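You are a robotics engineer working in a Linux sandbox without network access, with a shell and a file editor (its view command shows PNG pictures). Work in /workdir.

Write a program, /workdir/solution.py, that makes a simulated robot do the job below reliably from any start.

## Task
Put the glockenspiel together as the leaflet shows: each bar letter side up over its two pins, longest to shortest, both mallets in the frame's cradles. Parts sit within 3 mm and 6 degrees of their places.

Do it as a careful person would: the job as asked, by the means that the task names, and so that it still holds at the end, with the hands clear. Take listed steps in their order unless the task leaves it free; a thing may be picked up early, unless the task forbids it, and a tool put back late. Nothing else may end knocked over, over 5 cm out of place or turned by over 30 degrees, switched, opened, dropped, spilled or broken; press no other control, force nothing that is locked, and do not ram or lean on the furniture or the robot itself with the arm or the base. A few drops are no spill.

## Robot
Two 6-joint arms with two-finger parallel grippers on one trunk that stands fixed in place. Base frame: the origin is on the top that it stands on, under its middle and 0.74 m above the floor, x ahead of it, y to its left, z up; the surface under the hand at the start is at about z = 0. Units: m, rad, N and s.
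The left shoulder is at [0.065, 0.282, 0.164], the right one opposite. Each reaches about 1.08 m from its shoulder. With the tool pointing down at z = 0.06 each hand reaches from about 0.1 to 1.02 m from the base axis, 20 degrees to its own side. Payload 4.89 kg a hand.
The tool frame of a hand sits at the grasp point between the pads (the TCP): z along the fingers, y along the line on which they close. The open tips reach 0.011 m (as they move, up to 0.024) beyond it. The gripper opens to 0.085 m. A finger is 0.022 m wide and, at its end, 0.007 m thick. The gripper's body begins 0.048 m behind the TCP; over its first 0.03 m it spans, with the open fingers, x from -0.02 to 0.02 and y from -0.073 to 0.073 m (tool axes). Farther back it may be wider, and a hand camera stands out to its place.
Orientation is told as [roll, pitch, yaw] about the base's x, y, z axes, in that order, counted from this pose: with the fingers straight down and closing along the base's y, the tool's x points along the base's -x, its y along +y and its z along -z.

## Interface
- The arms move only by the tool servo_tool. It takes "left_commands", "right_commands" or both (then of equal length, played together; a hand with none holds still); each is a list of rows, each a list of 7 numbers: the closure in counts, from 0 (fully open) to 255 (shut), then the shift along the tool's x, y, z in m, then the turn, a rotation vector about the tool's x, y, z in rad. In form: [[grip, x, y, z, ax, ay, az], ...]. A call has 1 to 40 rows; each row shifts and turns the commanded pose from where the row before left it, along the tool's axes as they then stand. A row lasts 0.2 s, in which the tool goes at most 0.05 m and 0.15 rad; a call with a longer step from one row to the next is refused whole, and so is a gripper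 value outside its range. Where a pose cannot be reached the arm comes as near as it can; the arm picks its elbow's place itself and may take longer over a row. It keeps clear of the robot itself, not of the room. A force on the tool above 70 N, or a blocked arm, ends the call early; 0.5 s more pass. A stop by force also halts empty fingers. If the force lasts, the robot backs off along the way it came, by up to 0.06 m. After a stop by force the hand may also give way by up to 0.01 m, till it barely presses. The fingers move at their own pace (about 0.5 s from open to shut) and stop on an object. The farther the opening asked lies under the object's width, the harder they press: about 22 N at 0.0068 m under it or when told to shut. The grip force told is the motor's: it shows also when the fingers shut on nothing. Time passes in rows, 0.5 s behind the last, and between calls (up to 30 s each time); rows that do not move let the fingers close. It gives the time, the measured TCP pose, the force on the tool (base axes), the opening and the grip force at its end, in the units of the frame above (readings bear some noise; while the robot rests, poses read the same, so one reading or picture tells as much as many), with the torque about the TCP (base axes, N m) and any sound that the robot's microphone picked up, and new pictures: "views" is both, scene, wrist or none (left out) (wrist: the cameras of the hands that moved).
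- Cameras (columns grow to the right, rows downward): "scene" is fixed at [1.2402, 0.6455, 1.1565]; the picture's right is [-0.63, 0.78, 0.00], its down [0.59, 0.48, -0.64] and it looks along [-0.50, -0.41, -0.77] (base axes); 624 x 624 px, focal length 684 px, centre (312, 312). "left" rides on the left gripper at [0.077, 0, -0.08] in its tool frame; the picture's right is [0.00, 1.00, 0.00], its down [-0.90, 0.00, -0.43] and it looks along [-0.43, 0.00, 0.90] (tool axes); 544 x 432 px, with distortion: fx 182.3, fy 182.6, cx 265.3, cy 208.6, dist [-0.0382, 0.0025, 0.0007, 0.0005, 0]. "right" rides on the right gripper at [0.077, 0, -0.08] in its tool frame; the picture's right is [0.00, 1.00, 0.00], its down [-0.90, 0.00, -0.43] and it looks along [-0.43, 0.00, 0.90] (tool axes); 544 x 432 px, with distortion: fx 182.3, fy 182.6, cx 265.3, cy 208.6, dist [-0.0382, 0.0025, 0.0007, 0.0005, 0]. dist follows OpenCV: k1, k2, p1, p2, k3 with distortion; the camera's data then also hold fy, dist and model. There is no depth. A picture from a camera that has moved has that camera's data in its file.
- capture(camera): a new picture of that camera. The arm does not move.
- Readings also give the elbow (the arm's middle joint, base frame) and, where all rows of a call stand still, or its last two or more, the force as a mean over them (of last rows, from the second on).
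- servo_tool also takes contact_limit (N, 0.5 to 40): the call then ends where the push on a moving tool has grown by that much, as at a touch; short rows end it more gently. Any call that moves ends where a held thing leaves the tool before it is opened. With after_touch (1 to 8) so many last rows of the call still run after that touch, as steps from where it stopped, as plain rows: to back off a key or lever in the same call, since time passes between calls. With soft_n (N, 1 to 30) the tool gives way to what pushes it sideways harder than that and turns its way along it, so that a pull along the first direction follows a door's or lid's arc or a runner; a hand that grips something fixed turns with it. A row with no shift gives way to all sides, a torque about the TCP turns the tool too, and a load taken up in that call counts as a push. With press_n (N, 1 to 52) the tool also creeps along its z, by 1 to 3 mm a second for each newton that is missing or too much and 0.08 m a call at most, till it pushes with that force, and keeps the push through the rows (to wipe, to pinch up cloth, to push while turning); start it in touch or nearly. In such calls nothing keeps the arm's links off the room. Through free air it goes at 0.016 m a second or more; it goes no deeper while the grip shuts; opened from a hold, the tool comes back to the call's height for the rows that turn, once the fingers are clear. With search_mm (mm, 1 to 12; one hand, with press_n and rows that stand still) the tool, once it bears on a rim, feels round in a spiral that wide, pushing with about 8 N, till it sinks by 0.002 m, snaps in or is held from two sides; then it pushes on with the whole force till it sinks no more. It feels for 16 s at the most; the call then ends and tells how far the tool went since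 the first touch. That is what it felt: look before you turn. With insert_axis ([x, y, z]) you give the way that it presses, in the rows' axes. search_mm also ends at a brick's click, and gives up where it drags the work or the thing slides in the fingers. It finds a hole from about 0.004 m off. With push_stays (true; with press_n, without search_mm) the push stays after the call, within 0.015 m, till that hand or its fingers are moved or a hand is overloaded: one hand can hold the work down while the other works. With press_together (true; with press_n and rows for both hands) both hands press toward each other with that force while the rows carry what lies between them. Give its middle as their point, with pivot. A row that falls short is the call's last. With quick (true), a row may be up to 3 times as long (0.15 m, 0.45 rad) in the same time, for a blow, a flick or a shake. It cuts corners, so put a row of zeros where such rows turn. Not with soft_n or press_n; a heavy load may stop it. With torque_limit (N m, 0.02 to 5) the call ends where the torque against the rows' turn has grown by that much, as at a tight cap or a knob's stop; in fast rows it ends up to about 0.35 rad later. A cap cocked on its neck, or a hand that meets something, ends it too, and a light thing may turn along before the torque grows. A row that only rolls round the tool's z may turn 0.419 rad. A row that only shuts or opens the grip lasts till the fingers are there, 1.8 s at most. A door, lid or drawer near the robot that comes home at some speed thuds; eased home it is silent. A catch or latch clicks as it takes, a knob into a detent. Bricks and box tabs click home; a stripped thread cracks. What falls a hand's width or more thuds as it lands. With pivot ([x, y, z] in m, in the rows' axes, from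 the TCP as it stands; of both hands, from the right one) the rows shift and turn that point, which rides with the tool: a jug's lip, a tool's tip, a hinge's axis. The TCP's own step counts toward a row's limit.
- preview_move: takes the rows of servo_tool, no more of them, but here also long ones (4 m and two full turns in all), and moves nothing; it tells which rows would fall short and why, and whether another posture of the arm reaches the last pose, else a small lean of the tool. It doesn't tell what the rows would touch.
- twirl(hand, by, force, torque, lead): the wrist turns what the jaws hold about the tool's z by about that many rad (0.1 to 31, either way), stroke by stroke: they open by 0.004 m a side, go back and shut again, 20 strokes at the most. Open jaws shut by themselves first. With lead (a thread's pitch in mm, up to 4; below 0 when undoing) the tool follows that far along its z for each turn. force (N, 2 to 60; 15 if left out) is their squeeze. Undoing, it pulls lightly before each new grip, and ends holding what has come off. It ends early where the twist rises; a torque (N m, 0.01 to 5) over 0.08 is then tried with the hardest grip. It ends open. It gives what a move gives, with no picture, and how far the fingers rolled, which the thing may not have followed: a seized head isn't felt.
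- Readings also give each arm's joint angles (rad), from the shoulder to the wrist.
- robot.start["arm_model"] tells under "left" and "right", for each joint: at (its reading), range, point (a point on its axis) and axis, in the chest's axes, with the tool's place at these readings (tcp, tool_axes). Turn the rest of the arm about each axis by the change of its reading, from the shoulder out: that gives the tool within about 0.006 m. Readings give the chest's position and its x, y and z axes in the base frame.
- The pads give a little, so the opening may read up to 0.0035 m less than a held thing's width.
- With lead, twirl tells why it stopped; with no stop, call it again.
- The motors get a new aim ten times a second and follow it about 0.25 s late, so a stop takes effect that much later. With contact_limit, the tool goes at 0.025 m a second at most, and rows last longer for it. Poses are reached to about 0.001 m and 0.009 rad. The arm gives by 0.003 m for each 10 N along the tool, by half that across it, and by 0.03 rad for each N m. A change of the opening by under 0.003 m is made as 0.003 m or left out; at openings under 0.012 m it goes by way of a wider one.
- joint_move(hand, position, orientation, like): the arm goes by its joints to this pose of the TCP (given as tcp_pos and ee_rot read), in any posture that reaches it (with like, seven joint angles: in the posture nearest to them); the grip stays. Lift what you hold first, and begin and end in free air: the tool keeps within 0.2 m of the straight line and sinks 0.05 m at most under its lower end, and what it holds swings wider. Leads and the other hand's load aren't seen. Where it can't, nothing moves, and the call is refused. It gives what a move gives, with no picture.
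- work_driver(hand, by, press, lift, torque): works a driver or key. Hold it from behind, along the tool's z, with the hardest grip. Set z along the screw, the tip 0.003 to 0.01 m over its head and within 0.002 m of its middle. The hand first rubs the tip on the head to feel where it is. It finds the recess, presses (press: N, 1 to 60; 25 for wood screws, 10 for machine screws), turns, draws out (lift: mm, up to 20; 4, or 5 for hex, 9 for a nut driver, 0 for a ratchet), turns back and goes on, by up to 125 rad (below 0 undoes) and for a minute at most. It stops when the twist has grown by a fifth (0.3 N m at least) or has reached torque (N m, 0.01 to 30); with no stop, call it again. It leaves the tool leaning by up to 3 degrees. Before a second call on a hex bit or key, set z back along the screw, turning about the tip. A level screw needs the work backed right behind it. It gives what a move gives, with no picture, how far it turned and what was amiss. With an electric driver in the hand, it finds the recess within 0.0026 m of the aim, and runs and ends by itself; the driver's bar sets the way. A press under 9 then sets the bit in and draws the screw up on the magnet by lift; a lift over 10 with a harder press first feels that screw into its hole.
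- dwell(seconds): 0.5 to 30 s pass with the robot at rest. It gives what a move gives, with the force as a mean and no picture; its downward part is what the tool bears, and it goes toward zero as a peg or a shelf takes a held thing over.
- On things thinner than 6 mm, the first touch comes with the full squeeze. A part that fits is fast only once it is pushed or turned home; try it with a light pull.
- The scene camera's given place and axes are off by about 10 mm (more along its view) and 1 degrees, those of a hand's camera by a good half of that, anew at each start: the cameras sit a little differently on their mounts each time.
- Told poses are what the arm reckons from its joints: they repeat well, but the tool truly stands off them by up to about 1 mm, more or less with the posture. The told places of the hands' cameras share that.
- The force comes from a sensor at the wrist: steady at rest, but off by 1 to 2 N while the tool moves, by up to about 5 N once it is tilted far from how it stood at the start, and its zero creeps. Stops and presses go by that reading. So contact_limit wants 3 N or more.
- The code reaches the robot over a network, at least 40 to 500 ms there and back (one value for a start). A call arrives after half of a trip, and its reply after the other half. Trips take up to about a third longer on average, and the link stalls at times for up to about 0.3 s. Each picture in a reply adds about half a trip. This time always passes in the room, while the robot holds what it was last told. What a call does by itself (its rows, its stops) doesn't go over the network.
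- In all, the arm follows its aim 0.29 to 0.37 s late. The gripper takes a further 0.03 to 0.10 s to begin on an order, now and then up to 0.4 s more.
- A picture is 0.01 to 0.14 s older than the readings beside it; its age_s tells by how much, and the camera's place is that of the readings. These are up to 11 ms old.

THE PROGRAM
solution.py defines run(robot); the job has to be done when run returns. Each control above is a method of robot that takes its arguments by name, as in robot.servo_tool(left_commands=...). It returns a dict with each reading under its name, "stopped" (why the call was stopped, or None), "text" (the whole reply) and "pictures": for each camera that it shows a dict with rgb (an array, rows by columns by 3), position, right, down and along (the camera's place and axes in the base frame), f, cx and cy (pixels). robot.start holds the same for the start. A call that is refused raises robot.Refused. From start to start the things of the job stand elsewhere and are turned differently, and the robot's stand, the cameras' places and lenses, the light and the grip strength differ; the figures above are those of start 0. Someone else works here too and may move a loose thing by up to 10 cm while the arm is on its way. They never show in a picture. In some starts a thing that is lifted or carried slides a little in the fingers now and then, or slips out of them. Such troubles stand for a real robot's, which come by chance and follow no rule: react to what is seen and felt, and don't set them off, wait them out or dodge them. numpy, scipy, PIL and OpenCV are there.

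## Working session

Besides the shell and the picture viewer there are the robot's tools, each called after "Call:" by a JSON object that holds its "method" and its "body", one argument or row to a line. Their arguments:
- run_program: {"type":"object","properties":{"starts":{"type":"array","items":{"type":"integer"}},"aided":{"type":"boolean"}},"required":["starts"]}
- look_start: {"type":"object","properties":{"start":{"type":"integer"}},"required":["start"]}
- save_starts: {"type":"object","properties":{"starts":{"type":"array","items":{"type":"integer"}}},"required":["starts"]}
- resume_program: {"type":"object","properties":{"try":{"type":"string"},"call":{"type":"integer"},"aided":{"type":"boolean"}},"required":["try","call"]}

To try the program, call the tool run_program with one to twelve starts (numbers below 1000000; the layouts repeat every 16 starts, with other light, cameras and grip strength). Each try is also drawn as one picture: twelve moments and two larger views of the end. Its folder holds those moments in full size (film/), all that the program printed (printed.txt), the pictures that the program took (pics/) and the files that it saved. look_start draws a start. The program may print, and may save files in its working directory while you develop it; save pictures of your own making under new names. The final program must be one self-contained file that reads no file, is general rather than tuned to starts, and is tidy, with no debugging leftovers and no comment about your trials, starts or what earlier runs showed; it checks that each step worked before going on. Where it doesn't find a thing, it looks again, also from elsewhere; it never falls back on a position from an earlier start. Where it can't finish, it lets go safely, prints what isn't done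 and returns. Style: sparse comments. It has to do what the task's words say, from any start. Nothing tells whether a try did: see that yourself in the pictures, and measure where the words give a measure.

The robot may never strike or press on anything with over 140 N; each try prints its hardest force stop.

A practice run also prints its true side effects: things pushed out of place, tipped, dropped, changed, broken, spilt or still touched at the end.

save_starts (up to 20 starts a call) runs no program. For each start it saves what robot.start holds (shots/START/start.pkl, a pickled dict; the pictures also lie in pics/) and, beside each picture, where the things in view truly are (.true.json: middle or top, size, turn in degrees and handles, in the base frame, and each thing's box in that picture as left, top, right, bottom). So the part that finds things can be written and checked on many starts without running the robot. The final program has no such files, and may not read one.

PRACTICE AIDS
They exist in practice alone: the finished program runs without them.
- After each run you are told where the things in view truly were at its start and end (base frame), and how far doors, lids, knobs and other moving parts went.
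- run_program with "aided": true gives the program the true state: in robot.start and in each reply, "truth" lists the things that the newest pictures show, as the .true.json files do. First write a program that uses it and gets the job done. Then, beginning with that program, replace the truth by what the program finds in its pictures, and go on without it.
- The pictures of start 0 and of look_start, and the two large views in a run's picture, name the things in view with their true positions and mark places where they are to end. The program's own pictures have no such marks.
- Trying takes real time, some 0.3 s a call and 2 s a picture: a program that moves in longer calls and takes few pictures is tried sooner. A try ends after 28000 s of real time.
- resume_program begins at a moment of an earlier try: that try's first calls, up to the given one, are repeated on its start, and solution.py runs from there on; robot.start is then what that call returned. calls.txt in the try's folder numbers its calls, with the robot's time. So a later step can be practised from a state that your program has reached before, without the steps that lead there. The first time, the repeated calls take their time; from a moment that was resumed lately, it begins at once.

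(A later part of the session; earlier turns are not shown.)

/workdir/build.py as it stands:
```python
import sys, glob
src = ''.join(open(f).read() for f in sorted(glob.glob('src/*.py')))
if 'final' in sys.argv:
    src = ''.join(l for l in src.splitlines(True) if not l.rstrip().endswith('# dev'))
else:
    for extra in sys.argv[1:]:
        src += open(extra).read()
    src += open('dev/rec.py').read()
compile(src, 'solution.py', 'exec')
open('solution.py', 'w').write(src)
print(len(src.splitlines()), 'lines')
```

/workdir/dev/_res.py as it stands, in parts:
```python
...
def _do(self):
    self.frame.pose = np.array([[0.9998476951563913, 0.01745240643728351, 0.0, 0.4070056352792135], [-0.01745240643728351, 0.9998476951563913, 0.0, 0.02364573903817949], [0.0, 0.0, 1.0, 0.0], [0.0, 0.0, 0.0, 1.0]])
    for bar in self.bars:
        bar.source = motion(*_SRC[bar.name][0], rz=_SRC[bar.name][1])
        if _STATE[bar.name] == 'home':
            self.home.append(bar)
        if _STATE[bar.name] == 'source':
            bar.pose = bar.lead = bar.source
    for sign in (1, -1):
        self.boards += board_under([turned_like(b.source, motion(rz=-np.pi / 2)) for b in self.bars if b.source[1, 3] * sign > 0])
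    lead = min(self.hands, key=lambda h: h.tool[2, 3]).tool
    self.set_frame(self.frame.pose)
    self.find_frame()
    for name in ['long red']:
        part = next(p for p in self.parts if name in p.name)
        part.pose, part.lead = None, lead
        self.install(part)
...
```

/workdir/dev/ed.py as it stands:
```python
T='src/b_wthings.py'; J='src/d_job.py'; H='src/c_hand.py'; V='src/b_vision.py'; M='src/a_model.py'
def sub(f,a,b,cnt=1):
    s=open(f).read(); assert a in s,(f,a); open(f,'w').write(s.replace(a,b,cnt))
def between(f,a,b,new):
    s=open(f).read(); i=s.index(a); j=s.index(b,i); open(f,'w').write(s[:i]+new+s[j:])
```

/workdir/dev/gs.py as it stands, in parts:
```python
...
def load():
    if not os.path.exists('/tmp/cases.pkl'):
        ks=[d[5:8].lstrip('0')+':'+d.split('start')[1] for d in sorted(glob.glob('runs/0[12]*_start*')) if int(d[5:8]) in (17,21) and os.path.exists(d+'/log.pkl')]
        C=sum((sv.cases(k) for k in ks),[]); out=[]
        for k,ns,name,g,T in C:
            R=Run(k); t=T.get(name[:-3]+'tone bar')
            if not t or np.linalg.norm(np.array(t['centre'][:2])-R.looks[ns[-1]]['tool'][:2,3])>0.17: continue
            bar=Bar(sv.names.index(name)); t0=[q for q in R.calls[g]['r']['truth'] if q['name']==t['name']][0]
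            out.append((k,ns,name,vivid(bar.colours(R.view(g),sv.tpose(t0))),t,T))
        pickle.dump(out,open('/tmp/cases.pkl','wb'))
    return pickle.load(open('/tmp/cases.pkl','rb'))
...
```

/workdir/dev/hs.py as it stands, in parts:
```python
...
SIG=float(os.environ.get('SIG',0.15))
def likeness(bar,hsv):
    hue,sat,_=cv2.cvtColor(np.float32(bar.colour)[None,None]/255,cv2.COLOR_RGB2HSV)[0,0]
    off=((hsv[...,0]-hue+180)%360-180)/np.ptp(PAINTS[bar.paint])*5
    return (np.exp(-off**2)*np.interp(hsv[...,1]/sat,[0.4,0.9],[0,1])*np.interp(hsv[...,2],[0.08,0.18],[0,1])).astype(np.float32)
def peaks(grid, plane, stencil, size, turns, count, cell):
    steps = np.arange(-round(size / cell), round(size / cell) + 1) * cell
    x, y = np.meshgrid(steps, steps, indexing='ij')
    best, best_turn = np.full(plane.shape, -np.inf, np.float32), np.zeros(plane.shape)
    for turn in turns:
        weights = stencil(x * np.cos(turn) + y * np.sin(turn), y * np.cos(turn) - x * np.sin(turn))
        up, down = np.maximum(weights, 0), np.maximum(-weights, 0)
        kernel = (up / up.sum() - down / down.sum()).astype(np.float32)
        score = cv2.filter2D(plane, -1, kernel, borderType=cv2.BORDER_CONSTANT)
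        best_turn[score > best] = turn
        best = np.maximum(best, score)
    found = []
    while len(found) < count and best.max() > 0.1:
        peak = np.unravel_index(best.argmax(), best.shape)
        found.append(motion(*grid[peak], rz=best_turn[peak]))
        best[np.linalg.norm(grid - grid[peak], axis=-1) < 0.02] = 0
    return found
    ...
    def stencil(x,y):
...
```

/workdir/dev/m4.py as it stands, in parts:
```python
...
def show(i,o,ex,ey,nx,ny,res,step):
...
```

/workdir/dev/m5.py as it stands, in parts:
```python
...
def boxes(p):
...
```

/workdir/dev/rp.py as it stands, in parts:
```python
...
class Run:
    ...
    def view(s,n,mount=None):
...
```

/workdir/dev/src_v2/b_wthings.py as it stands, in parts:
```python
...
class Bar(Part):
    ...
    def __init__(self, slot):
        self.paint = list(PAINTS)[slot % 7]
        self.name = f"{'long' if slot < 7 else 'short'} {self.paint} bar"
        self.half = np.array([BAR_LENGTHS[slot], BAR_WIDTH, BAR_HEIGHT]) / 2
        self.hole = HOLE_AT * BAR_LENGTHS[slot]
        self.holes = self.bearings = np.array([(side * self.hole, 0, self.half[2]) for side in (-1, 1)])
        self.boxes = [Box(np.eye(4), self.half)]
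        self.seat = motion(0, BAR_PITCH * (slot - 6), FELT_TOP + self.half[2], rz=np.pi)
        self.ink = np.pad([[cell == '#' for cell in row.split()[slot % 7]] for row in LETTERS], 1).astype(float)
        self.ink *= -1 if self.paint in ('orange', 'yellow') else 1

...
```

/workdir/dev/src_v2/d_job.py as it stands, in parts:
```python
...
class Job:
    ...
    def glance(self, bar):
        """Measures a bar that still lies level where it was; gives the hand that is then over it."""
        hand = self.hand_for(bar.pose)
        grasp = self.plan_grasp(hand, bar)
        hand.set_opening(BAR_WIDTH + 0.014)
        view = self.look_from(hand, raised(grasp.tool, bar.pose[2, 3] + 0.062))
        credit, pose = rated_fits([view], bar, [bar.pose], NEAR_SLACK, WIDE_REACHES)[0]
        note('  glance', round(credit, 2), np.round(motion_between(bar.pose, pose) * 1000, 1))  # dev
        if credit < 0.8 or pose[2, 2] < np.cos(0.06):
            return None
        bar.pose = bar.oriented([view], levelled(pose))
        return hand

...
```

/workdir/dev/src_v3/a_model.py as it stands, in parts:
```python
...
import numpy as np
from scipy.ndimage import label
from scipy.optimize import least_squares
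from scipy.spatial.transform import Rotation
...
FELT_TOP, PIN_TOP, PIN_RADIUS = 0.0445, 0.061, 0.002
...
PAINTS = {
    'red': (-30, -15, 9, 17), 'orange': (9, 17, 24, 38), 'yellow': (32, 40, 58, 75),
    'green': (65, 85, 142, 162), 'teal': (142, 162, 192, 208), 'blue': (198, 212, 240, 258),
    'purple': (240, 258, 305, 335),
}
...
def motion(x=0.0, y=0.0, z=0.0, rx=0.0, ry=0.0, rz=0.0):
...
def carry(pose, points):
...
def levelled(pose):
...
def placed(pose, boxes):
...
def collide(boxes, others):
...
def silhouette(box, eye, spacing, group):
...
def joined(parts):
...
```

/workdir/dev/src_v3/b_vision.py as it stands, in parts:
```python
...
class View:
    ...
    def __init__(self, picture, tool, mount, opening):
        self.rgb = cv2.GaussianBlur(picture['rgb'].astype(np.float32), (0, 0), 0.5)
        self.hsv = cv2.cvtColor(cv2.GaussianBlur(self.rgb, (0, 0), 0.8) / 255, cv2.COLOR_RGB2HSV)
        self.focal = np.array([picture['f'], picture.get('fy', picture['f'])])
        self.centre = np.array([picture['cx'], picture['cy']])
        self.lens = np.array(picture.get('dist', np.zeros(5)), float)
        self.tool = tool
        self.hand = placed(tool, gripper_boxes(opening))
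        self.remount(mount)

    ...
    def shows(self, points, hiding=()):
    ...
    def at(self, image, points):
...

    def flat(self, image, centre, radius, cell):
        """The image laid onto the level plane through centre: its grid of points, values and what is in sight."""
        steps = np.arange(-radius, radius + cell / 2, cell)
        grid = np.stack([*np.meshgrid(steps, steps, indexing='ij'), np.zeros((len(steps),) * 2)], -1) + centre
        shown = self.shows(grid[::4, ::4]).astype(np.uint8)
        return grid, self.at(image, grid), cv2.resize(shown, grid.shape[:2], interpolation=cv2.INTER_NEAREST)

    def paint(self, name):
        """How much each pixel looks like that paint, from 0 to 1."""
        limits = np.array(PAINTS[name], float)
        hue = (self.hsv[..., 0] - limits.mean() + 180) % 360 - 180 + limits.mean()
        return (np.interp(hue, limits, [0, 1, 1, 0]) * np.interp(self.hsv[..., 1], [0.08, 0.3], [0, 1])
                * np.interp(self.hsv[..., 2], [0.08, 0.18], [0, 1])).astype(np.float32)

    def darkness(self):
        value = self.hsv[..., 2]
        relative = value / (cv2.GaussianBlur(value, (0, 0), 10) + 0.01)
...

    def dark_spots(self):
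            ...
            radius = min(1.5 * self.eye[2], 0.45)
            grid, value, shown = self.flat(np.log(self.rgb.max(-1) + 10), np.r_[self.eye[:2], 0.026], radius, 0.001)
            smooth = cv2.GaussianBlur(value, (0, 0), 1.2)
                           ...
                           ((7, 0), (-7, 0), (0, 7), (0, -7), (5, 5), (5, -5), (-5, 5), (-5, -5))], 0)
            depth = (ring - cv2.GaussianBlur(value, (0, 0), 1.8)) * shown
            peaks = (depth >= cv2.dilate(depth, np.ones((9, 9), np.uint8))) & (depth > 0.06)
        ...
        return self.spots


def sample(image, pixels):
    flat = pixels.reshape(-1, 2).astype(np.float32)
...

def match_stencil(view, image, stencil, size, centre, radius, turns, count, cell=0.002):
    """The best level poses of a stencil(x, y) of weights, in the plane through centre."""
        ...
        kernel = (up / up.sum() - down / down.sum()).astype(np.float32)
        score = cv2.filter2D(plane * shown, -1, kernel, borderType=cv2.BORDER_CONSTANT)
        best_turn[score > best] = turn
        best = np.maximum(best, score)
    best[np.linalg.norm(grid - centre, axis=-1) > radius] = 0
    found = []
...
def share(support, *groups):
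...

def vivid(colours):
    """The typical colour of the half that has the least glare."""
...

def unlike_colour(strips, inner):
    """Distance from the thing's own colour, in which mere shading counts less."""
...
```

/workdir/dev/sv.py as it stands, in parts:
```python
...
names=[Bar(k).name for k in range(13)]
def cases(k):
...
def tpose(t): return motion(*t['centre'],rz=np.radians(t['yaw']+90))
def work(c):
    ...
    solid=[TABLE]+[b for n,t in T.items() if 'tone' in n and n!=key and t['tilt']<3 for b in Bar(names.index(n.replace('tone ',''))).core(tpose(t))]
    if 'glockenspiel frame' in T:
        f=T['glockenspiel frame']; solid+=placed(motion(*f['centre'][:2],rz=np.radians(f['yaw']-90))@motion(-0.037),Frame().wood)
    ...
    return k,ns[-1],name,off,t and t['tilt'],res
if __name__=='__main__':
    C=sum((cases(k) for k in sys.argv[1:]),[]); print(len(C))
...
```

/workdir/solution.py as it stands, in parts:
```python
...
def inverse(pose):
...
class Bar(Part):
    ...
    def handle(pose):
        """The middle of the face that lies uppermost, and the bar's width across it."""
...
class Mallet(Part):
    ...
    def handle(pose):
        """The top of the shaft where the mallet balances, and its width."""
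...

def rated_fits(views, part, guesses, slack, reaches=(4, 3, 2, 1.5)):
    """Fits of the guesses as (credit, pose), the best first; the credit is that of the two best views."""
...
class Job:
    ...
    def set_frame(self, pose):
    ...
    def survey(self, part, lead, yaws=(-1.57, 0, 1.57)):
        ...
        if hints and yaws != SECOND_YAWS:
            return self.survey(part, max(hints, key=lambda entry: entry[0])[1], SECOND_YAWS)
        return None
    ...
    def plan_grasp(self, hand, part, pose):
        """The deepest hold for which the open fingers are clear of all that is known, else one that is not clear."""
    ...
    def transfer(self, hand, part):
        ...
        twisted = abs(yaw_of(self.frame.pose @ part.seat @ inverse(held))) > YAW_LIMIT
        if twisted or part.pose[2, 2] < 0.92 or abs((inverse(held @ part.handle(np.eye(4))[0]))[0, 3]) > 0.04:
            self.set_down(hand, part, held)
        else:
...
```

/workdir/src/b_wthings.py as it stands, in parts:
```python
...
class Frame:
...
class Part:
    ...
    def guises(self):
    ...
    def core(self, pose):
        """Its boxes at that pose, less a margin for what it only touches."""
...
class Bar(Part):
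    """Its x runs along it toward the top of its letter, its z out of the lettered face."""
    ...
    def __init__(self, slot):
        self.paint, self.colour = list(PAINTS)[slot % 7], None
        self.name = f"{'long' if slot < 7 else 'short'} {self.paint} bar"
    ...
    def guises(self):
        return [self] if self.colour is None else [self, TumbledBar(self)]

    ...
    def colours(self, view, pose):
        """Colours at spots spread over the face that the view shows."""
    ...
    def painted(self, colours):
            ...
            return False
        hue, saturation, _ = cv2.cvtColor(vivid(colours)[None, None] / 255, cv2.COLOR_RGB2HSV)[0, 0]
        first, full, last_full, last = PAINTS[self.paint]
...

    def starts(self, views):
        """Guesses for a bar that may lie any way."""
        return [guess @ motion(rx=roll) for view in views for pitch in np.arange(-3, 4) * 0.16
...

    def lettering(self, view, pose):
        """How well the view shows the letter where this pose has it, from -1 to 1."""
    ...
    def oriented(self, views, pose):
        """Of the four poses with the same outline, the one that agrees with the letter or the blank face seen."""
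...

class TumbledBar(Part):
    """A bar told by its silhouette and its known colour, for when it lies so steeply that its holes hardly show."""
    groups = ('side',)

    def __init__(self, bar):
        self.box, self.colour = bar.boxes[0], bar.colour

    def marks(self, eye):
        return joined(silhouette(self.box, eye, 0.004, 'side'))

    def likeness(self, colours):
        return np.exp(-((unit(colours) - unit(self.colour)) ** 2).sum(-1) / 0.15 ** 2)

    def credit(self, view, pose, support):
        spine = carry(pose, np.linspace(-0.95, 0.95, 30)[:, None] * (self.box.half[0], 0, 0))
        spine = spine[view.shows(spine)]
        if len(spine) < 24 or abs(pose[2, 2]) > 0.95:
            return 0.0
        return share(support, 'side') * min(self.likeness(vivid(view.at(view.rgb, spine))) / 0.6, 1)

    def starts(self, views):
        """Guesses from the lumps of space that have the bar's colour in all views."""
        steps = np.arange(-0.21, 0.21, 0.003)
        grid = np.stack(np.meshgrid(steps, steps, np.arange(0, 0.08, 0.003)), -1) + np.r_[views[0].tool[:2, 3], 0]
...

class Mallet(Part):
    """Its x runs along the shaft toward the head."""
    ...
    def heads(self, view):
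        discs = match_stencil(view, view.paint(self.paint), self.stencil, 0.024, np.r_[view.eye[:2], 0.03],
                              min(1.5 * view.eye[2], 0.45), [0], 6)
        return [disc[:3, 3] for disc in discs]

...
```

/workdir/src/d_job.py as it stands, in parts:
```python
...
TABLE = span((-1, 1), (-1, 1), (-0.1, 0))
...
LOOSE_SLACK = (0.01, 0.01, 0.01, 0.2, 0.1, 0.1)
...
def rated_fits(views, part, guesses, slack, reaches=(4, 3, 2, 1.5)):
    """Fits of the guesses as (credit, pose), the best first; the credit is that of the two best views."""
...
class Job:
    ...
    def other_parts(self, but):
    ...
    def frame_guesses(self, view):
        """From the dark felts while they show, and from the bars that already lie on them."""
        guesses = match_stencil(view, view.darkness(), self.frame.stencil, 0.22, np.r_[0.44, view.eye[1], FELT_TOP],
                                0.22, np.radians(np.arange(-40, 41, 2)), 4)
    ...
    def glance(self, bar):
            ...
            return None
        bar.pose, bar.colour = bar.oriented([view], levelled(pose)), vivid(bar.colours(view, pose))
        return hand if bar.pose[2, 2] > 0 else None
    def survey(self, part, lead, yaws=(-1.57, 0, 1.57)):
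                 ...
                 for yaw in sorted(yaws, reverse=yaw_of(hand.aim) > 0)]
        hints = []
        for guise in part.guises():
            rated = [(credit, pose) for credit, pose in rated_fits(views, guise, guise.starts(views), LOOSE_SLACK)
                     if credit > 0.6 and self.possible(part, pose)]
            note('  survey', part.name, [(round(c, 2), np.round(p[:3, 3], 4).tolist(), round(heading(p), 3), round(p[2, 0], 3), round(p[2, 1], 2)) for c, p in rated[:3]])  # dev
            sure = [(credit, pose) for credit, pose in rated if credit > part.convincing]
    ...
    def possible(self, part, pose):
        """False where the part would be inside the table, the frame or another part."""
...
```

```bash
cd /workdir; sed -i 's#/np.ptp(PAINTS\[bar.paint\])\*5#/SIG#' dev/hs.py; SIG=7 python dev/hs.py;  SIG=10 python dev/hs.py | tail -1
```

```text
17:48 173 long yellow bar 0.05 90 1 16 [16.0, -0.0, -3.0] 1.7
17:48 280 long teal bar 0.1 0 0 10 [-1.0, 5.0, -8.0] 0.7
17:49 112 long green bar 0.02 0 3 191 [4.0, -191.0, -7.0] 1.3
17:49 123 long green bar 0.15 0 0 213 [133.0, -83.0, -145.0] 1.4
17:49 155 long green bar 0.08 0 3 265 [218.0, 19.0, -150.0] 1.6
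17:49 177 long green bar 0.09 90 0 10 [-0.0, -2.0, -10.0] 1.0
17:49 196 long green bar 0.01 90 3 179 [112.0, 111.0, -85.0] 0.9
17:49 232 long green bar 0.07 90 3 223 [193.0, 21.0, -109.0] 0.9
17:49 240 long green bar 0.05 90 4 142 [111.0, 26.0, -85.0] 1.2
17:49 250 long green bar 0.01 90 2 191 [142.0, 87.0, -93.0] 1.0
17:49 262 long teal bar 0.01 0 0 22 [-7.0, 2.0, -21.0] 0.8
17:49 627 long purple bar 0.0 0 0 16 [-4.0, 3.0, -15.0] 0.8
17:49 638 long purple bar 0.02 0 0 12 [-7.0, 2.0, -10.0] 1.3
17:49 726 long purple bar 0.0 0 4 12 [5.0, -11.0, 1.0] 0.7
17:49 796 long purple bar 0.09 43 0 12 [3.0, -8.0, -8.0] 0.7
17:49 806 long purple bar 0.0 43 0 9000 None 0.6
17:50 138 long green bar 0.03 83 4 158 [149.0, -22.0, -49.0] 1.2
17:50 226 long purple bar 0.0 0 0 9000 None 0.8
17:50 504 long green bar 0.07 90 3 90 [81.0, 38.0, 14.0] 1.1
17:50 626 long green bar 0.05 90 4 115 [90.0, 31.0, -64.0] 1.4
17:50 638 long green bar 0.13 90 3 57 [43.0, 37.0, 0.0] 1.0
17:51 79 long green bar 0.02 0 4 188 [19.0, -187.0, -7.0] 1.4
17:51 134 long purple bar 0.03 0 0 9000 None 0.9
17:51 145 long purple bar 0.05 12 0 9000 None 0.9
21:52 145 long purple bar 0.05 12 0 9000 None 1.4
21:52 201 short orange bar 0.07 180 4 229 [209.0, -36.0, -87.0] 1.9
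21:54 287 short yellow bar 0.16 28 2 31 [-30.0, 7.0, -5.0] 2.4
21:55 141 long blue bar 0.17 150 1 68 [32.0, 36.0, -47.0] 0.7
21:55 293 long blue bar 0.16 150 4 21 [6.0, -9.0, -18.0] 0.8
21:57 48 long red bar 0.09 0 0 10 [-1.0, 2.0, -10.0] 1.4
21:57 131 long orange bar 0.17 90 0 25 [-2.0, -3.0, 25.0] 7.7
21:57 321 long teal bar 0.02 12 2 12 [-1.0, 4.0, -12.0] 0.9
21:57 346 long blue bar 0.03 12 3 11 [3.0, -1.0, -11.0] 0.9
21:57 372 long purple bar 0.14 0 0 9000 None 0.8
21:57 454 short green bar 0.03 12 2 22 [20.0, 1.0, 8.0] 1.1
[26, 44, 70, 84] 111 [67  2  0  0  1] 1.73963963963964
[25, 41, 71, 85] 111 [67  2  0  0  2] 3.0423423423423417
```

```bash
cd /workdir; python - <<'E'
import sys; sys.path.insert(0,'dev')
from ed import *
f='dev/hs.py'
between(f,"def likeness(bar,hsv)","def peaks",'''def likeness(bar,hsv):
    warm=bar.paint in ('red','orange','yellow')
    hue,sat,_=cv2.cvtColor(np.float32(bar.colour)[None,None]/255,cv2.COLOR_RGB2HSV)[0,0]
    dark=np.interp(hsv[...,2],[0.08,0.18],[0,1])
    if SIG==0:
        limits = np.array(PAINTS[bar.paint], float)
        h = (hsv[..., 0] - limits.mean() + 180) % 360 - 180 + limits.mean()
        return (np.interp(h, limits, [0, 1, 1, 0])*np.interp(hsv[...,1],[0.3,0.7] if warm else [0.1,0.4],[0,1])*dark).astype(np.float32)
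    off=((hsv[...,0]-hue+180)%360-180)/(7 if warm else SIG)
    return (np.exp(-off**2)*np.interp(hsv[...,1]/sat,[0.4,0.9],[0,1])*dark).astype(np.float32)
''')
E
SIG=0 python dev/hs.py;  SIG=25 python dev/hs.py
```

```text
17:48 122 long orange bar 0.14 129 0 14 [-14.0, -0.0, -0.0] 5.7
17:48 173 long yellow bar 0.05 90 1 16 [16.0, -0.0, -5.0] 2.4
17:48 280 long teal bar 0.1 0 0 12 [-1.0, 5.0, -11.0] 0.7
17:49 49 long orange bar 0.05 18 0 10 [-0.0, -1.0, -10.0] 2.8
17:49 155 long green bar 0.08 0 0 11 [-4.0, -1.0, -10.0] 1.6
17:49 262 long teal bar 0.01 0 0 15 [-3.0, -1.0, -15.0] 0.9
17:50 504 long green bar 0.07 90 3 10 [-9.0, -0.0, -5.0] 1.9
17:50 626 long green bar 0.05 90 2 11 [-10.0, -0.0, -6.0] 1.6
17:50 638 long green bar 0.13 90 0 14 [-14.0, 1.0, -4.0] 1.1
21:54 91 long orange bar 0.05 0 1 33 [-19.0, 23.0, 14.0] 7.8
21:55 141 long blue bar 0.17 150 1 67 [30.0, 40.0, -44.0] 0.9
21:55 293 long blue bar 0.16 150 3 20 [3.0, -9.0, -18.0] 0.9
21:57 48 long red bar 0.09 0 0 10 [-1.0, 2.0, -10.0] 0.9
21:57 131 long orange bar 0.17 90 4 26 [-2.0, -3.0, 26.0] 11.3
21:57 266 long orange bar 0.01 0 1 11 [10.0, 2.0, -3.0] 11.0
21:57 321 long teal bar 0.02 12 3 10 [-3.0, 4.0, -9.0] 1.1
21:57 346 long blue bar 0.03 12 3 10 [2.0, -1.0, -10.0] 0.8
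[42, 59, 87, 103] 111 [81  4  0  1  1] 2.4000000000000004
17:48 173 long yellow bar 0.05 90 1 16 [16.0, -0.0, -3.0] 1.5
17:49 155 long green bar 0.08 0 3 262 [215.0, 11.0, -150.0] 1.0
17:49 262 long teal bar 0.01 0 0 23 [-6.0, -1.0, -22.0] 0.9
17:50 504 long green bar 0.07 90 3 97 [89.0, 37.0, -15.0] 1.0
17:50 626 long green bar 0.05 90 4 116 [81.0, 28.0, -77.0] 1.1
17:50 638 long green bar 0.13 90 4 14 [-13.0, 1.0, -5.0] 0.9
21:52 201 short orange bar 0.07 180 4 229 [209.0, -36.0, -87.0] 2.5
21:54 287 short yellow bar 0.16 28 2 31 [-30.0, 7.0, -5.0] 1.6
21:55 141 long blue bar 0.17 150 1 69 [29.0, 36.0, -50.0] 0.7
21:55 293 long blue bar 0.16 150 3 21 [6.0, -9.0, -18.0] 0.7
21:57 48 long red bar 0.09 0 0 10 [-1.0, 2.0, -10.0] 0.9
21:57 131 long orange bar 0.17 90 0 25 [-2.0, -3.0, 25.0] 8.0
21:57 321 long teal bar 0.02 12 4 12 [8.0, 2.0, -8.0] 0.8
21:57 372 long purple bar 0.14 0 0 27 [-16.0, 13.0, -18.0] 0.7
[30, 55, 90, 99] 111 [82  4  2  1  1] 1.6684684684684683
```

```bash
cd /workdir; python - <<'E'
import sys; sys.path.insert(0,'dev')
from ed import *
between(V,"def match_stencil(","    steps = np.arange(-round(size",'''def match_stencil(grid, plane, stencil, size, turns, count):
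    """The best level poses of a stencil(x, y) of weights on a square of values, their middles size off its rim."""
    cell, middle = grid[1, 0, 0] - grid[0, 0, 0], grid.mean((0, 1))
''')
sub(V,"cv2.filter2D(plane * shown, -1,","cv2.filter2D(plane, -1,")
sub(V,"best[np.linalg.norm(grid - centre, axis=-1) > radius] = 0","best[np.linalg.norm(grid - middle, axis=-1) > middle[0] - grid[0, 0, 0] - size] = 0")
between(V,"    def flat(self","    def paint(",'''    def flat(self, image, centre, radius, cell=0.002):
        """The image laid onto the level plane through centre: its grid of points and their values, 0 out of sight."""
        grid = lattice(centre, radius, cell, [0])[:, :, 0]
        shown = self.shows(grid[::4, ::4]).astype(np.uint8)
        return grid, self.at(image, grid) * cv2.resize(shown, grid.shape[:2], interpolation=cv2.INTER_NEAREST)

''')
sub(V,'''    def darkness(self):''','''    def rich_paint(self, name):
        """The same, but stricter with the warm paints, which wood resembles."""
        limits = (0.3, 0.7) if PAINTS[name][0] < 60 else (0.1, 0.4)
        return self.paint(name) * np.interp(self.hsv[..., 1], limits, [0, 1]).astype(np.float32)

    def darkness(self):''')
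sub(V,"grid, value, shown = self.flat(","grid, value = self.flat(")
sub(V,"(ring - cv2.GaussianBlur(value, (0, 0), 1.8)) * shown","(ring - cv2.GaussianBlur(value, (0, 0), 1.8)) * (value > 0)")
sub(V,"def sample(image, pixels):",'''def lattice(centre, radius, cell, heights):
    steps = np.arange(-radius, radius + cell / 2, cell)
    return np.stack(np.meshgrid(steps, steps, heights, indexing='ij'), -1) + centre


def sample(image, pixels):''')
between(V,"def vivid(colours):","def unlike_colour",'''def tint(colours):
    """The typical hue and saturation of the half that has the least glare."""
    vivid = colours[np.argsort(colours.min(1) / (colours.max(1) + 1))[:len(colours) // 2]]
    return cv2.cvtColor(np.median(vivid, 0)[None, None] / 255, cv2.COLOR_RGB2HSV)[0, 0, :2]


''')
sub(T,"hue, saturation, _ = cv2.cvtColor(vivid(colours)[None, None] / 255, cv2.COLOR_RGB2HSV)[0, 0]","hue, saturation = tint(colours)")
sub(T,"self.paint, self.colour = list(PAINTS)[slot % 7], None","self.paint = list(PAINTS)[slot % 7]")
sub(T,"return [self] if self.colour is None else [self, TumbledBar(self)]","return [self, TumbledBar(self)]")
between(T,'''    def starts(self, views):
        """Guesses for a bar that may''',"    def lettering(",'''    def stencil(self, x, y):
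        x, y = np.abs(x) - self.half[0], np.abs(y)
        return (x < 0) * (1.0 * (y < 0.005) - (y > 0.014) * (y < 0.02)) - 3.0 * (x > 0.003) * (x < 0.012) * (y < 0.008)

    def streaks(self, views, hiding):
        """Rough poses from bar-long streaks of space that have its paint in all views that show them."""
        cell, heights = 0.003, np.arange(0.002, 0.08, 0.003)
        grid = lattice(np.r_[views[0].tool[:2, 3], 0], self.half[0] + 0.18, cell, heights)
        paints = np.array([view.at(view.rich_paint(self.paint), grid) for view in views])
        likely = (paints > 0.1).sum(0) > 1
        shown = np.array([view.shows(grid[likely], hiding) for view in views])
        hull = np.zeros(likely.shape, np.float32)
        hull[likely] = np.where(shown, paints[:, likely], 1).min(0) * (shown.sum(0) > 1)
        along, found = np.linspace(-0.8, 0.8, 20) * self.half[0], []
        for pose in match_stencil(grid[:, :, 0] * (1, 1, 0), hull.max(2), self.stencil, self.half[0] + 0.015,
                                  np.radians(np.arange(0, 180, 2)), 4):
            i, j, _ = np.round((carry(pose, np.outer(along, (1, 0, 0))) - grid[0, 0, 0]) / cell).astype(int).T
            weights = hull[i, j] ** 3 + 1e-9
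            slope, z = np.polyfit(along, weights @ heights / weights.sum(1), 1, w=weights.max(1) ** 0.5)
            found += [pose @ motion(z=z - sink, ry=-np.arctan(slope)) for sink in (0, 0.006)]
        return found

    def starts(self, views, hiding):
        """Guesses for a bar that may lie any way."""
        paired = [guess for view in views for pitch in np.arange(-3, 4) * 0.16 for guess in self.guesses(view, pitch)[:2]]
        return [guess @ motion(rx=roll) for guess in paired + self.streaks(views, hiding) for roll in (0, -0.5, 0.5)]

''')
between(T,"class TumbledBar(Part):","class Mallet(Part):",'''class TumbledBar(Part):
    """A bar told by its silhouette and its paint, for when it lies so steeply that its holes hardly show."""
    groups = ('side',)

    def __init__(self, bar):
        self.bar = bar

    def marks(self, eye):
        return joined(silhouette(self.bar.boxes[0], eye, 0.004, 'side'))

    def credit(self, view, pose, support):
        spine = carry(pose, np.outer(np.linspace(-0.95, 0.95, 30), (self.bar.half[0], 0, 0)))
        spine = spine[view.shows(spine)]
        if len(spine) < 24 or abs(pose[2, 2]) > 0.95:
            return 0.0
        return share(support, 'side') * min(np.median(view.at(view.rich_paint(self.bar.paint), spine)) / 0.6, 1)

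    def starts(self, views, hiding):
        return [pose @ motion(x, rx=roll) for pose in self.bar.streaks(views, hiding)
                for x, roll in product((0, -0.009, 0.009), (0.8, 1.57, 2.4))]


''')
between(T,"        discs = match_stencil(","        return [disc[:3, 3]",'''        seen = view.flat(view.paint(self.paint), np.r_[view.eye[:2], 0.03], min(1.5 * view.eye[2], 0.45) + 0.024)
        discs = match_stencil(*seen, self.stencil, 0.024, [0], 6)
''')
sub(T,'''    def starts(self, views):
        """Guesses from red''','''    def starts(self, views, hiding):
        """Guesses from red''')
between(J,"        guesses = match_stencil(view","        for bar in self.bars:\n            if bar in self.home:",'''        seen = view.flat(view.darkness(), np.r_[0.44, view.eye[1], FELT_TOP], 0.44)
        guesses = match_stencil(*seen, self.frame.stencil, 0.22, np.radians(np.arange(-40, 41, 2)), 4)
''')
sub(J,"bar.pose, bar.colour = bar.oriented([view], levelled(pose)), vivid(bar.colours(view, pose))","bar.pose = bar.oriented([view], levelled(pose))")
sub(J,'''        hints = []
        for guise in part.guises():
            rated = [(credit, pose) for credit, pose in rated_fits(views, guise, guise.starts(views), LOOSE_SLACK)
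                     if credit > 0.6 and self.possible(part, pose)]
''','''        hints, hiding = [], placed(self.frame.pose, self.frame.wood) + self.other_parts(part)
        for guise in part.guises():
            rated = rated_fits(views, guise, guise.starts(views, hiding), LOOSE_SLACK)
            rated = [(credit, pose) for credit, pose in rated if credit > 0.6 and self.possible(part, pose)]
''')
sub(M,"from scipy.ndimage import label\n","")
# cache the paint maps
sub(V,"        self.tool = tool\n        self.hand =","        self.tool, self.paints = tool, {}\n        self.hand =")
sub(V,'''        limits = (0.3, 0.7) if PAINTS[name][0] < 60 else (0.1, 0.4)
        return self.paint(name) * np.interp(self.hsv[..., 1], limits, [0, 1]).astype(np.float32)
''','''        if name not in self.paints:
            limits = (0.3, 0.7) if PAINTS[name][0] < 60 else (0.1, 0.4)
            self.paints[name] = self.paint(name) * np.interp(self.hsv[..., 1], limits, [0, 1]).astype(np.float32)
        return self.paints[name]
''')
E
cat > dev/es.py <<'E'
"""Survey, end to end, on recorded views."""
import sys; sys.path.insert(0,'dev')
from rp import *
import sv
from multiprocessing import Pool
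def work(c):
    k,ns,name,col,t,T=c; R=Run(k); bar=Bar(sv.names.index(name)); views=[R.view(n) for n in ns]; t0=time.time()
    others=[(Bar(sv.names.index(n.replace('tone ',''))),sv.tpose(q)) for n,q in T.items() if 'tone' in n and q is not t and q['tilt']<3]
    wood=[]
    if 'glockenspiel frame' in T:
        f=T['glockenspiel frame']; wood=placed(motion(*f['centre'][:2],rz=np.radians(f['yaw']-90))@motion(-0.037),Frame().wood)
    hiding=wood+[b for o,p in others for b in placed(p,o.boxes)]; solid=[TABLE]+wood+[b for o,p in others for b in o.core(p)]
    res=[]
    for guise in bar.guises():
        r=[(c,p) for c,p in rated_fits(views,guise,guise.starts(views,hiding),LOOSE_SLACK) if c>0.6 and not collide(bar.core(p),solid)]
        res.append((round(float(r[0][0]),2),int(1000*np.linalg.norm(r[0][1][:3,3]-t['centre'])),int(np.degrees(np.arccos(abs(r[0][1][2,2]))))) if r else (0,0,0))
        if res[-1][0]>0.85: break
    return k,ns[-1],name,round(np.linalg.norm(np.array(t['centre'][:2])-views[0].tool[:2,3]),2),t['tilt'],res,round(time.time()-t0)
if __name__=='__main__':
    C=pickle.load(open('/tmp/cases.pkl','rb'))
    if len(sys.argv)>1: C=[c for c in C if c[0] in sys.argv[1:] or '%s:%d'%(c[0],c[1][-1]) in sys.argv[1:]]
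    with Pool(2) as P: O=P.map(work,C,1)
    for o in O:
        if not(len(o[5])==1 and o[5][0][1]<3): print(*o)
    print(sum(o[5][-1][0]>0.85 and o[5][-1][1]<4 for o in O),len(O),np.mean([o[-1] for o in O]))
E
time python dev/es.py
```

```text
Still running in the background as job /tmp/bash_jobs.1000/cc3751a6955c (pid 6873).
```

```bash
cat /tmp/bash_jobs.1000/cc3751a6955c/stdout /tmp/bash_jobs.1000/cc3751a6955c/stderr
```

```text
17:48 100 long orange bar 0.15 129 [(0, 0, 0), (0.77, 133, 89)] 27
17:48 122 long orange bar 0.14 129 [(0, 0, 0), (0.94, 1, 50)] 28
17:48 173 long yellow bar 0.05 90 [(0, 0, 0), (0.9, 2, 89)] 11
17:48 191 long yellow bar 0.0 90 [(0, 0, 0), (0.94, 0, 89)] 10
17:48 251 long yellow bar 0.03 90 [(0.61, 6, 33), (0.75, 1, 88)] 19
17:49 166 long green bar 0.08 0 [(0.84, 1, 0), (0, 0, 0)] 22
17:49 177 long green bar 0.09 90 [(0, 0, 0), (0, 0, 0)] 19
17:49 187 long green bar 0.08 90 [(0, 0, 0), (0.86, 5, 89)] 20
17:49 196 long green bar 0.01 90 [(0, 0, 0), (0.99, 1, 89)] 22
17:49 232 long green bar 0.07 90 [(0.65, 5, 6), (0.92, 1, 89)] 19
17:49 240 long green bar 0.05 90 [(0, 0, 0), (0.97, 1, 89)] 18
17:49 250 long green bar 0.01 90 [(0.66, 3, 39), (0.95, 1, 89)] 17
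17:49 796 long purple bar 0.09 43 [(0.69, 3, 25), (0.99, 2, 44)] 12
17:50 88 long green bar 0.01 83 [(0, 0, 0), (0.98, 0, 83)] 20
17:50 126 long green bar 0.01 83 [(0, 0, 0), (0.98, 0, 83)] 18
17:50 138 long green bar 0.03 83 [(0, 0, 0), (0.98, 0, 83)] 19
17:50 504 long green bar 0.07 90 [(0, 0, 0), (0.81, 13, 89)] 23
17:50 626 long green bar 0.05 90 [(0, 0, 0), (0.72, 142, 39)] 25
17:50 638 long green bar 0.13 90 [(0, 0, 0), (0.66, 123, 49)] 23
21:53 60 long red bar 0.01 157 [(0, 0, 0), (0, 0, 0)] 20
21:53 75 long red bar 0.13 157 [(0.65, 15, 21), (0.96, 2, 39)] 20
21:53 89 long red bar 0.0 157 [(0, 0, 0), (0, 0, 0)] 23
21:53 114 long red bar 0.17 157 [(0.78, 6, 2), (0.89, 16, 69)] 21
21:54 221 short yellow bar 0.13 28 [(0.82, 1, 28), (0.72, 153, 32)] 22
21:54 287 short yellow bar 0.16 28 [(0.76, 0, 28), (0.61, 128, 57)] 21
21:55 141 long blue bar 0.17 150 [(0, 0, 0), (0, 0, 0)] 15
21:55 293 long blue bar 0.16 150 [(0, 0, 0), (0, 0, 0)] 23
21:57 74 long orange bar 0.11 90 [(0.62, 5, 4), (0.98, 1, 89)] 39
21:57 131 long orange bar 0.17 90 [(0, 0, 0), (0.8, 136, 86)] 34
21:57 197 long orange bar 0.08 90 [(0.63, 191, 33), (0.84, 2, 84)] 36
21:57 233 long orange bar 0.01 90 [(0, 0, 0), (0.98, 0, 89)] 42
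94 111 16.405405405405407

real	15m24.680s
user	29m21.484s
sys	0m13.397s
```

```bash
cd /workdir; python dev/res.py 21:53 28 "long red" | tail -1
```

```text
(no output)
```

Call:
{"method": "resume_program", "body": {
  "try": "021_start53",
  "call": 28,
  "aided": true
}}

```text
start 53: the program ran to its end; ended at 505 s after 122 calls; force stops 0; side effects: none; picture: runs/024_start53/film.png
truly, at the start (base frame, m): glockenspiel frame middle [0.444, 0.023, 0.031], turned 89.0 degrees; long red tone bar middle [0.419, -0.306, 0.023], turned -178.0 degrees; long orange tone bar middle [0.466, 0.41, 0.023], turned 178.0 degrees; long yellow tone bar middle [0.563, -0.302, 0.023], turned -178.0 degrees; long green tone bar middle [0.61, 0.406, 0.023], turned 178.0 degrees; long teal tone bar middle [0.323, -0.309, 0.023], turned -178.0 degrees; long blue tone bar middle [0.467, -0.305, 0.023], turned -178.0 degrees; long purple tone bar middle [0.514, 0.408, 0.023], turned 178.0 degrees; short red tone bar middle [0.371, -0.308, 0.023], turned -178.0 degrees; short orange tone bar middle [0.37, 0.413, 0.023], turned 178.0 degrees; short yellow tone bar middle [0.611, -0.301, 0.023], turned -178.0 degrees; short green tone bar middle [0.418, 0.411, 0.023], turned 178.0 degrees; short teal tone bar middle [0.562, 0.407, 0.023], turned 178.0 degrees; short blue tone bar middle [0.515, -0.303, 0.023], turned -178.0 degrees; red-headed mallet middle [0.652, 0.079, 0.031], turned 97.0 degrees; red-headed mallet middle [0.615, 0.075, 0.031], turned -83.0 degrees
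truly, at the end (base frame, m): glockenspiel frame middle [0.444, 0.023, 0.031], turned 89.0 degrees; long red tone bar middle [0.404, -0.156, 0.048], turned 89.0 degrees; long orange tone bar middle [0.466, 0.41, 0.023], turned 178.0 degrees; long yellow tone bar middle [0.563, -0.302, 0.023], turned -178.0 degrees; long green tone bar middle [0.61, 0.406, 0.023], turned 178.0 degrees; long teal tone bar middle [0.323, -0.309, 0.023], turned -178.0 degrees; long blue tone bar middle [0.467, -0.305, 0.023], turned -178.0 degrees; long purple tone bar middle [0.514, 0.408, 0.023], turned 178.0 degrees; short red tone bar middle [0.371, -0.308, 0.023], turned -178.0 degrees; short orange tone bar middle [0.37, 0.413, 0.023], turned 178.0 degrees; short yellow tone bar middle [0.611, -0.301, 0.023], turned -178.0 degrees; short green tone bar middle [0.418, 0.411, 0.023], turned 178.0 degrees; short teal tone bar middle [0.562, 0.407, 0.023], turned 178.0 degrees; short blue tone bar middle [0.515, -0.303, 0.023], turned -178.0 degrees; red-headed mallet middle [0.652, 0.079, 0.031], turned 97.0 degrees; red-headed mallet middle [0.615, 0.075, 0.031], turned -83.0 degrees
Not in place: long orange bar, long yellow bar, long green bar, long teal bar, long blue bar, long purple bar, short red bar, short orange bar, short yellow bar, short green bar, short teal bar, short blue bar, inner mallet, outer mallet.
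cpu 124.4
```

```bash
cd /workdir; cut -c1-150 runs/024_start53/notes.txt | grep -v -e astray -e frame | head -50
```

```text
[2] long red bar
[8]   survey long red bar [((0.6), [0.4422, -0.2066, 0.0079], (3.134), (-0.016), (0.66))]
[8]   survey long red bar [((0.89), [0.4137, -0.2083, 0.0076], (0.031), (0.004), (0.54)), ((0.88), [0.4151, -0.2082, 0.0075], (0.03), (0.004), (0.54))
[8]     letter [0.   0.   0.05 0.14]
[8]   grasp right 0.013 0.036 False 0.0
[10]    STOP stopped in row 7 (right hand): the force on the tool changed by as much as was asked; the commanded pose now lies on the row's line, as f
[10]   blocked 0.04715016920149523
[14]   glance 0.8 [-0.1  0.5  0.1  5.6 -4.8  2.8]
[22]   survey long red bar [((0.96), [0.4135, -0.2083, 0.0081], (0.03), (0.0), (-0.49)), ((0.72), [0.4391, -0.2056, 0.0147], (0.006), (-0.051), (-0.71
[22]     letter [0.02 0.11 0.   0.  ]
[22]   grasp right 0.013 0.03 False 0.012
[22]   drag 0.05 -0.009 0 0.005
[24]    STOP stopped in row 16 (right hand): the force on the tool changed by as much as was asked; the commanded pose now lies on the row's line, as 
[25]    SHORT [-1.1  0.1  8.3  1.  -4.   2. ] [ 0.364 -0.203  0.038]
[28]   glance 0.22 [  1.1   3.3   0.6   0.7  -6.7 -37.6]
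[36]   survey long red bar [((0.98), [0.3815, -0.2013, 0.0026], (0.011), (-0.004), (-0.04)), ((0.98), [0.3816, -0.2013, 0.0026], (0.011), (-0.004), (-
[36]     letter [0.02 0.12 0.   0.  ]
[36]   grasp right 0.013 0.03 False 0.012
[36]   drag -0.05 0.0 0 -0.005
[38]    STOP stopped in row 17 (right hand): the force on the tool changed by as much as was asked; the commanded pose now lies on the row's line, as 
[42]   glance 0.36 [-5.7  0.3 -0.3 -0.1 -8.1  2.4]
[50]   survey long red bar [((0.99), [0.3343, -0.2019, 0.0027], (0.007), (0.001), (-0.05)), ((0.99), [0.3343, -0.2019, 0.0028], (0.007), (0.001), (-0.
[50]     letter [0.14 0.13 0.   0.  ]
[50]   grasp right 0.0035 0.03 True -0.078
[52]    STOP stopped in row 9 (right hand): the force on the tool changed by as much as was asked; the commanded pose now lies on the row's line, as f
[52]   blocked 0.029720155279351512
[56]   glance 0.96 [ 0.2 -0.2  0.1  0.6  4.8  0.3]
[64]   survey long red bar [((0.99), [0.3344, -0.202, 0.0026], (-3.134), (0.003), (0.04)), ((0.99), [0.3344, -0.202, 0.0026], (0.007), (-0.003), (-0.0
[64]     letter [0.1  0.17 0.   0.  ]
[64]   grasp right 0.005 0.03 True 0.078
[66]    STOP stopped in row 10 (right hand): the force on the tool changed by as much as was asked; the commanded pose now lies on the row's line, as 
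[66]   blocked 0.02680281908802559
[70]   glance 1.0 [ 0.1  0.2 -0.2 -1.8 -0.9  1.1]
[78]   survey long red bar [((1.0), [0.3343, -0.2021, 0.0022], (-3.133), (0.001), (0.06)), ((1.0), [0.3343, -0.2021, 0.0022], (0.008), (-0.001), (-0.0
[78]     letter [0.09 0.15 0.   0.  ]
[78]   grasp right 0.0035 0.03 True -0.062
[87]   handover 0.006 [ 0.4 -0.2 -0.2 -1.9 -2.8  0.6]
[95]   handover 0.0221 [ 0.4 -0.4 -0.1 -1.3  2.  -0.2]
[100]    STOP stopped in row 12 (right hand): the force on the tool changed by as much as was asked; the commanded pose now lies on the row's line, as
[109]   survey long red bar [((1.0), [0.4187, -0.3075, 0.0228], (1.605), (-0.001), (-0.0)), ((1.0), [0.4187, -0.3074, 0.0228], (1.605), (-0.001), (-0.
[109]     letter [0.83 0.67 0.   0.  ]
[109]   grasp right 0.013 0.03 True 0.0
[115]   held 1.0 [-0.  -0.2  0.4  0.1  0.6 -0.3]
[115]   refit [-0.2  0.6  0.3  0.  -1.3  0.4] [{'felt': (130, 192), 'pin': (83, 93), 'cradle': (86, 97)}]
[121]   glance 1.0 [ 0.2  0.3  0.7  1.3 -4.8  1.3]
[121]     letter [0.88 0.72 0.   0.  ]
```

```bash
cd /workdir; python build.py final; awk 'length>120{print FNR": "$0}' solution.py; python -m pyflakes solution.py 2>&1 | head
```

```text
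1272 lines
529:         paired = [guess for view in views for pitch in np.arange(-3, 4) * 0.16 for guess in self.guesses(view, pitch)[:2]]
954:             fits = [fit for fit in fits if share(fit.support[0], 'cradle') > 0.6 and share(fit.support[0], 'felt', 'pin') > 0.5]
1083:             if collide(bar.core(shift @ bar.pose), in_the_way) or not self.plan_grasp(hand, bar, shift @ bar.pose).clear:
python3.13: No module named pyflakes
```

```bash
cd /workdir; python - <<'E'
import sys; sys.path.insert(0,'dev')
from ed import *
sub(T,"""        paired = [guess for view in views for pitch in np.arange(-3, 4) * 0.16 for guess in self.guesses(view, pitch)[:2]]
""","""        pitches = np.arange(-3, 4) * 0.16
        paired = [guess for view, pitch in product(views, pitches) for guess in self.guesses(view, pitch)[:2]]
""")
sub(J,"""            fits = [fit for fit in fits if share(fit.support[0], 'cradle') > 0.6 and share(fit.support[0], 'felt', 'pin') > 0.5]
            if fits:
                self.set_frame(max(fits, key=lambda fit: share(fit.support[0], *self.frame.groups)).pose)
""","""            rated = [(share(support, *self.frame.groups), pose) for pose, [support] in fits
                     if share(support, 'cradle') > 0.6 and share(support, 'felt', 'pin') > 0.5]
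            if rated:
                self.set_frame(best(rated))
""")
sub(J,"max(hints, key=lambda entry: entry[0])[1]","best(hints)")
sub(J,"def rated_fits(","""def best(rated):
    return max(rated, key=lambda entry: entry[0])[1]


def rated_fits(""")
sub(J,"""            if collide(bar.core(shift @ bar.pose), in_the_way) or not self.plan_grasp(hand, bar, shift @ bar.pose).clear:
""","""            goal = shift @ bar.pose
            if collide(bar.core(goal), in_the_way) or not self.plan_grasp(hand, bar, goal).clear:
""")
sub(J,"""        if twisted or part.pose[2, 2] < 0.92 or abs((inverse(held @ part.handle(np.eye(4))[0]))[0, 3]) > 0.04:
""","""        by_an_end = abs(inverse(held @ part.handle(np.eye(4))[0])[0, 3]) > 0.04
        if twisted or by_an_end or part.pose[2, 2] < 0.92:
""")
E
python build.py final; awk 'length>120{print FNR": "$0}' solution.py; python build.py; cp -r src dev/src_v4
```

```text
1280 lines
1339 lines
```

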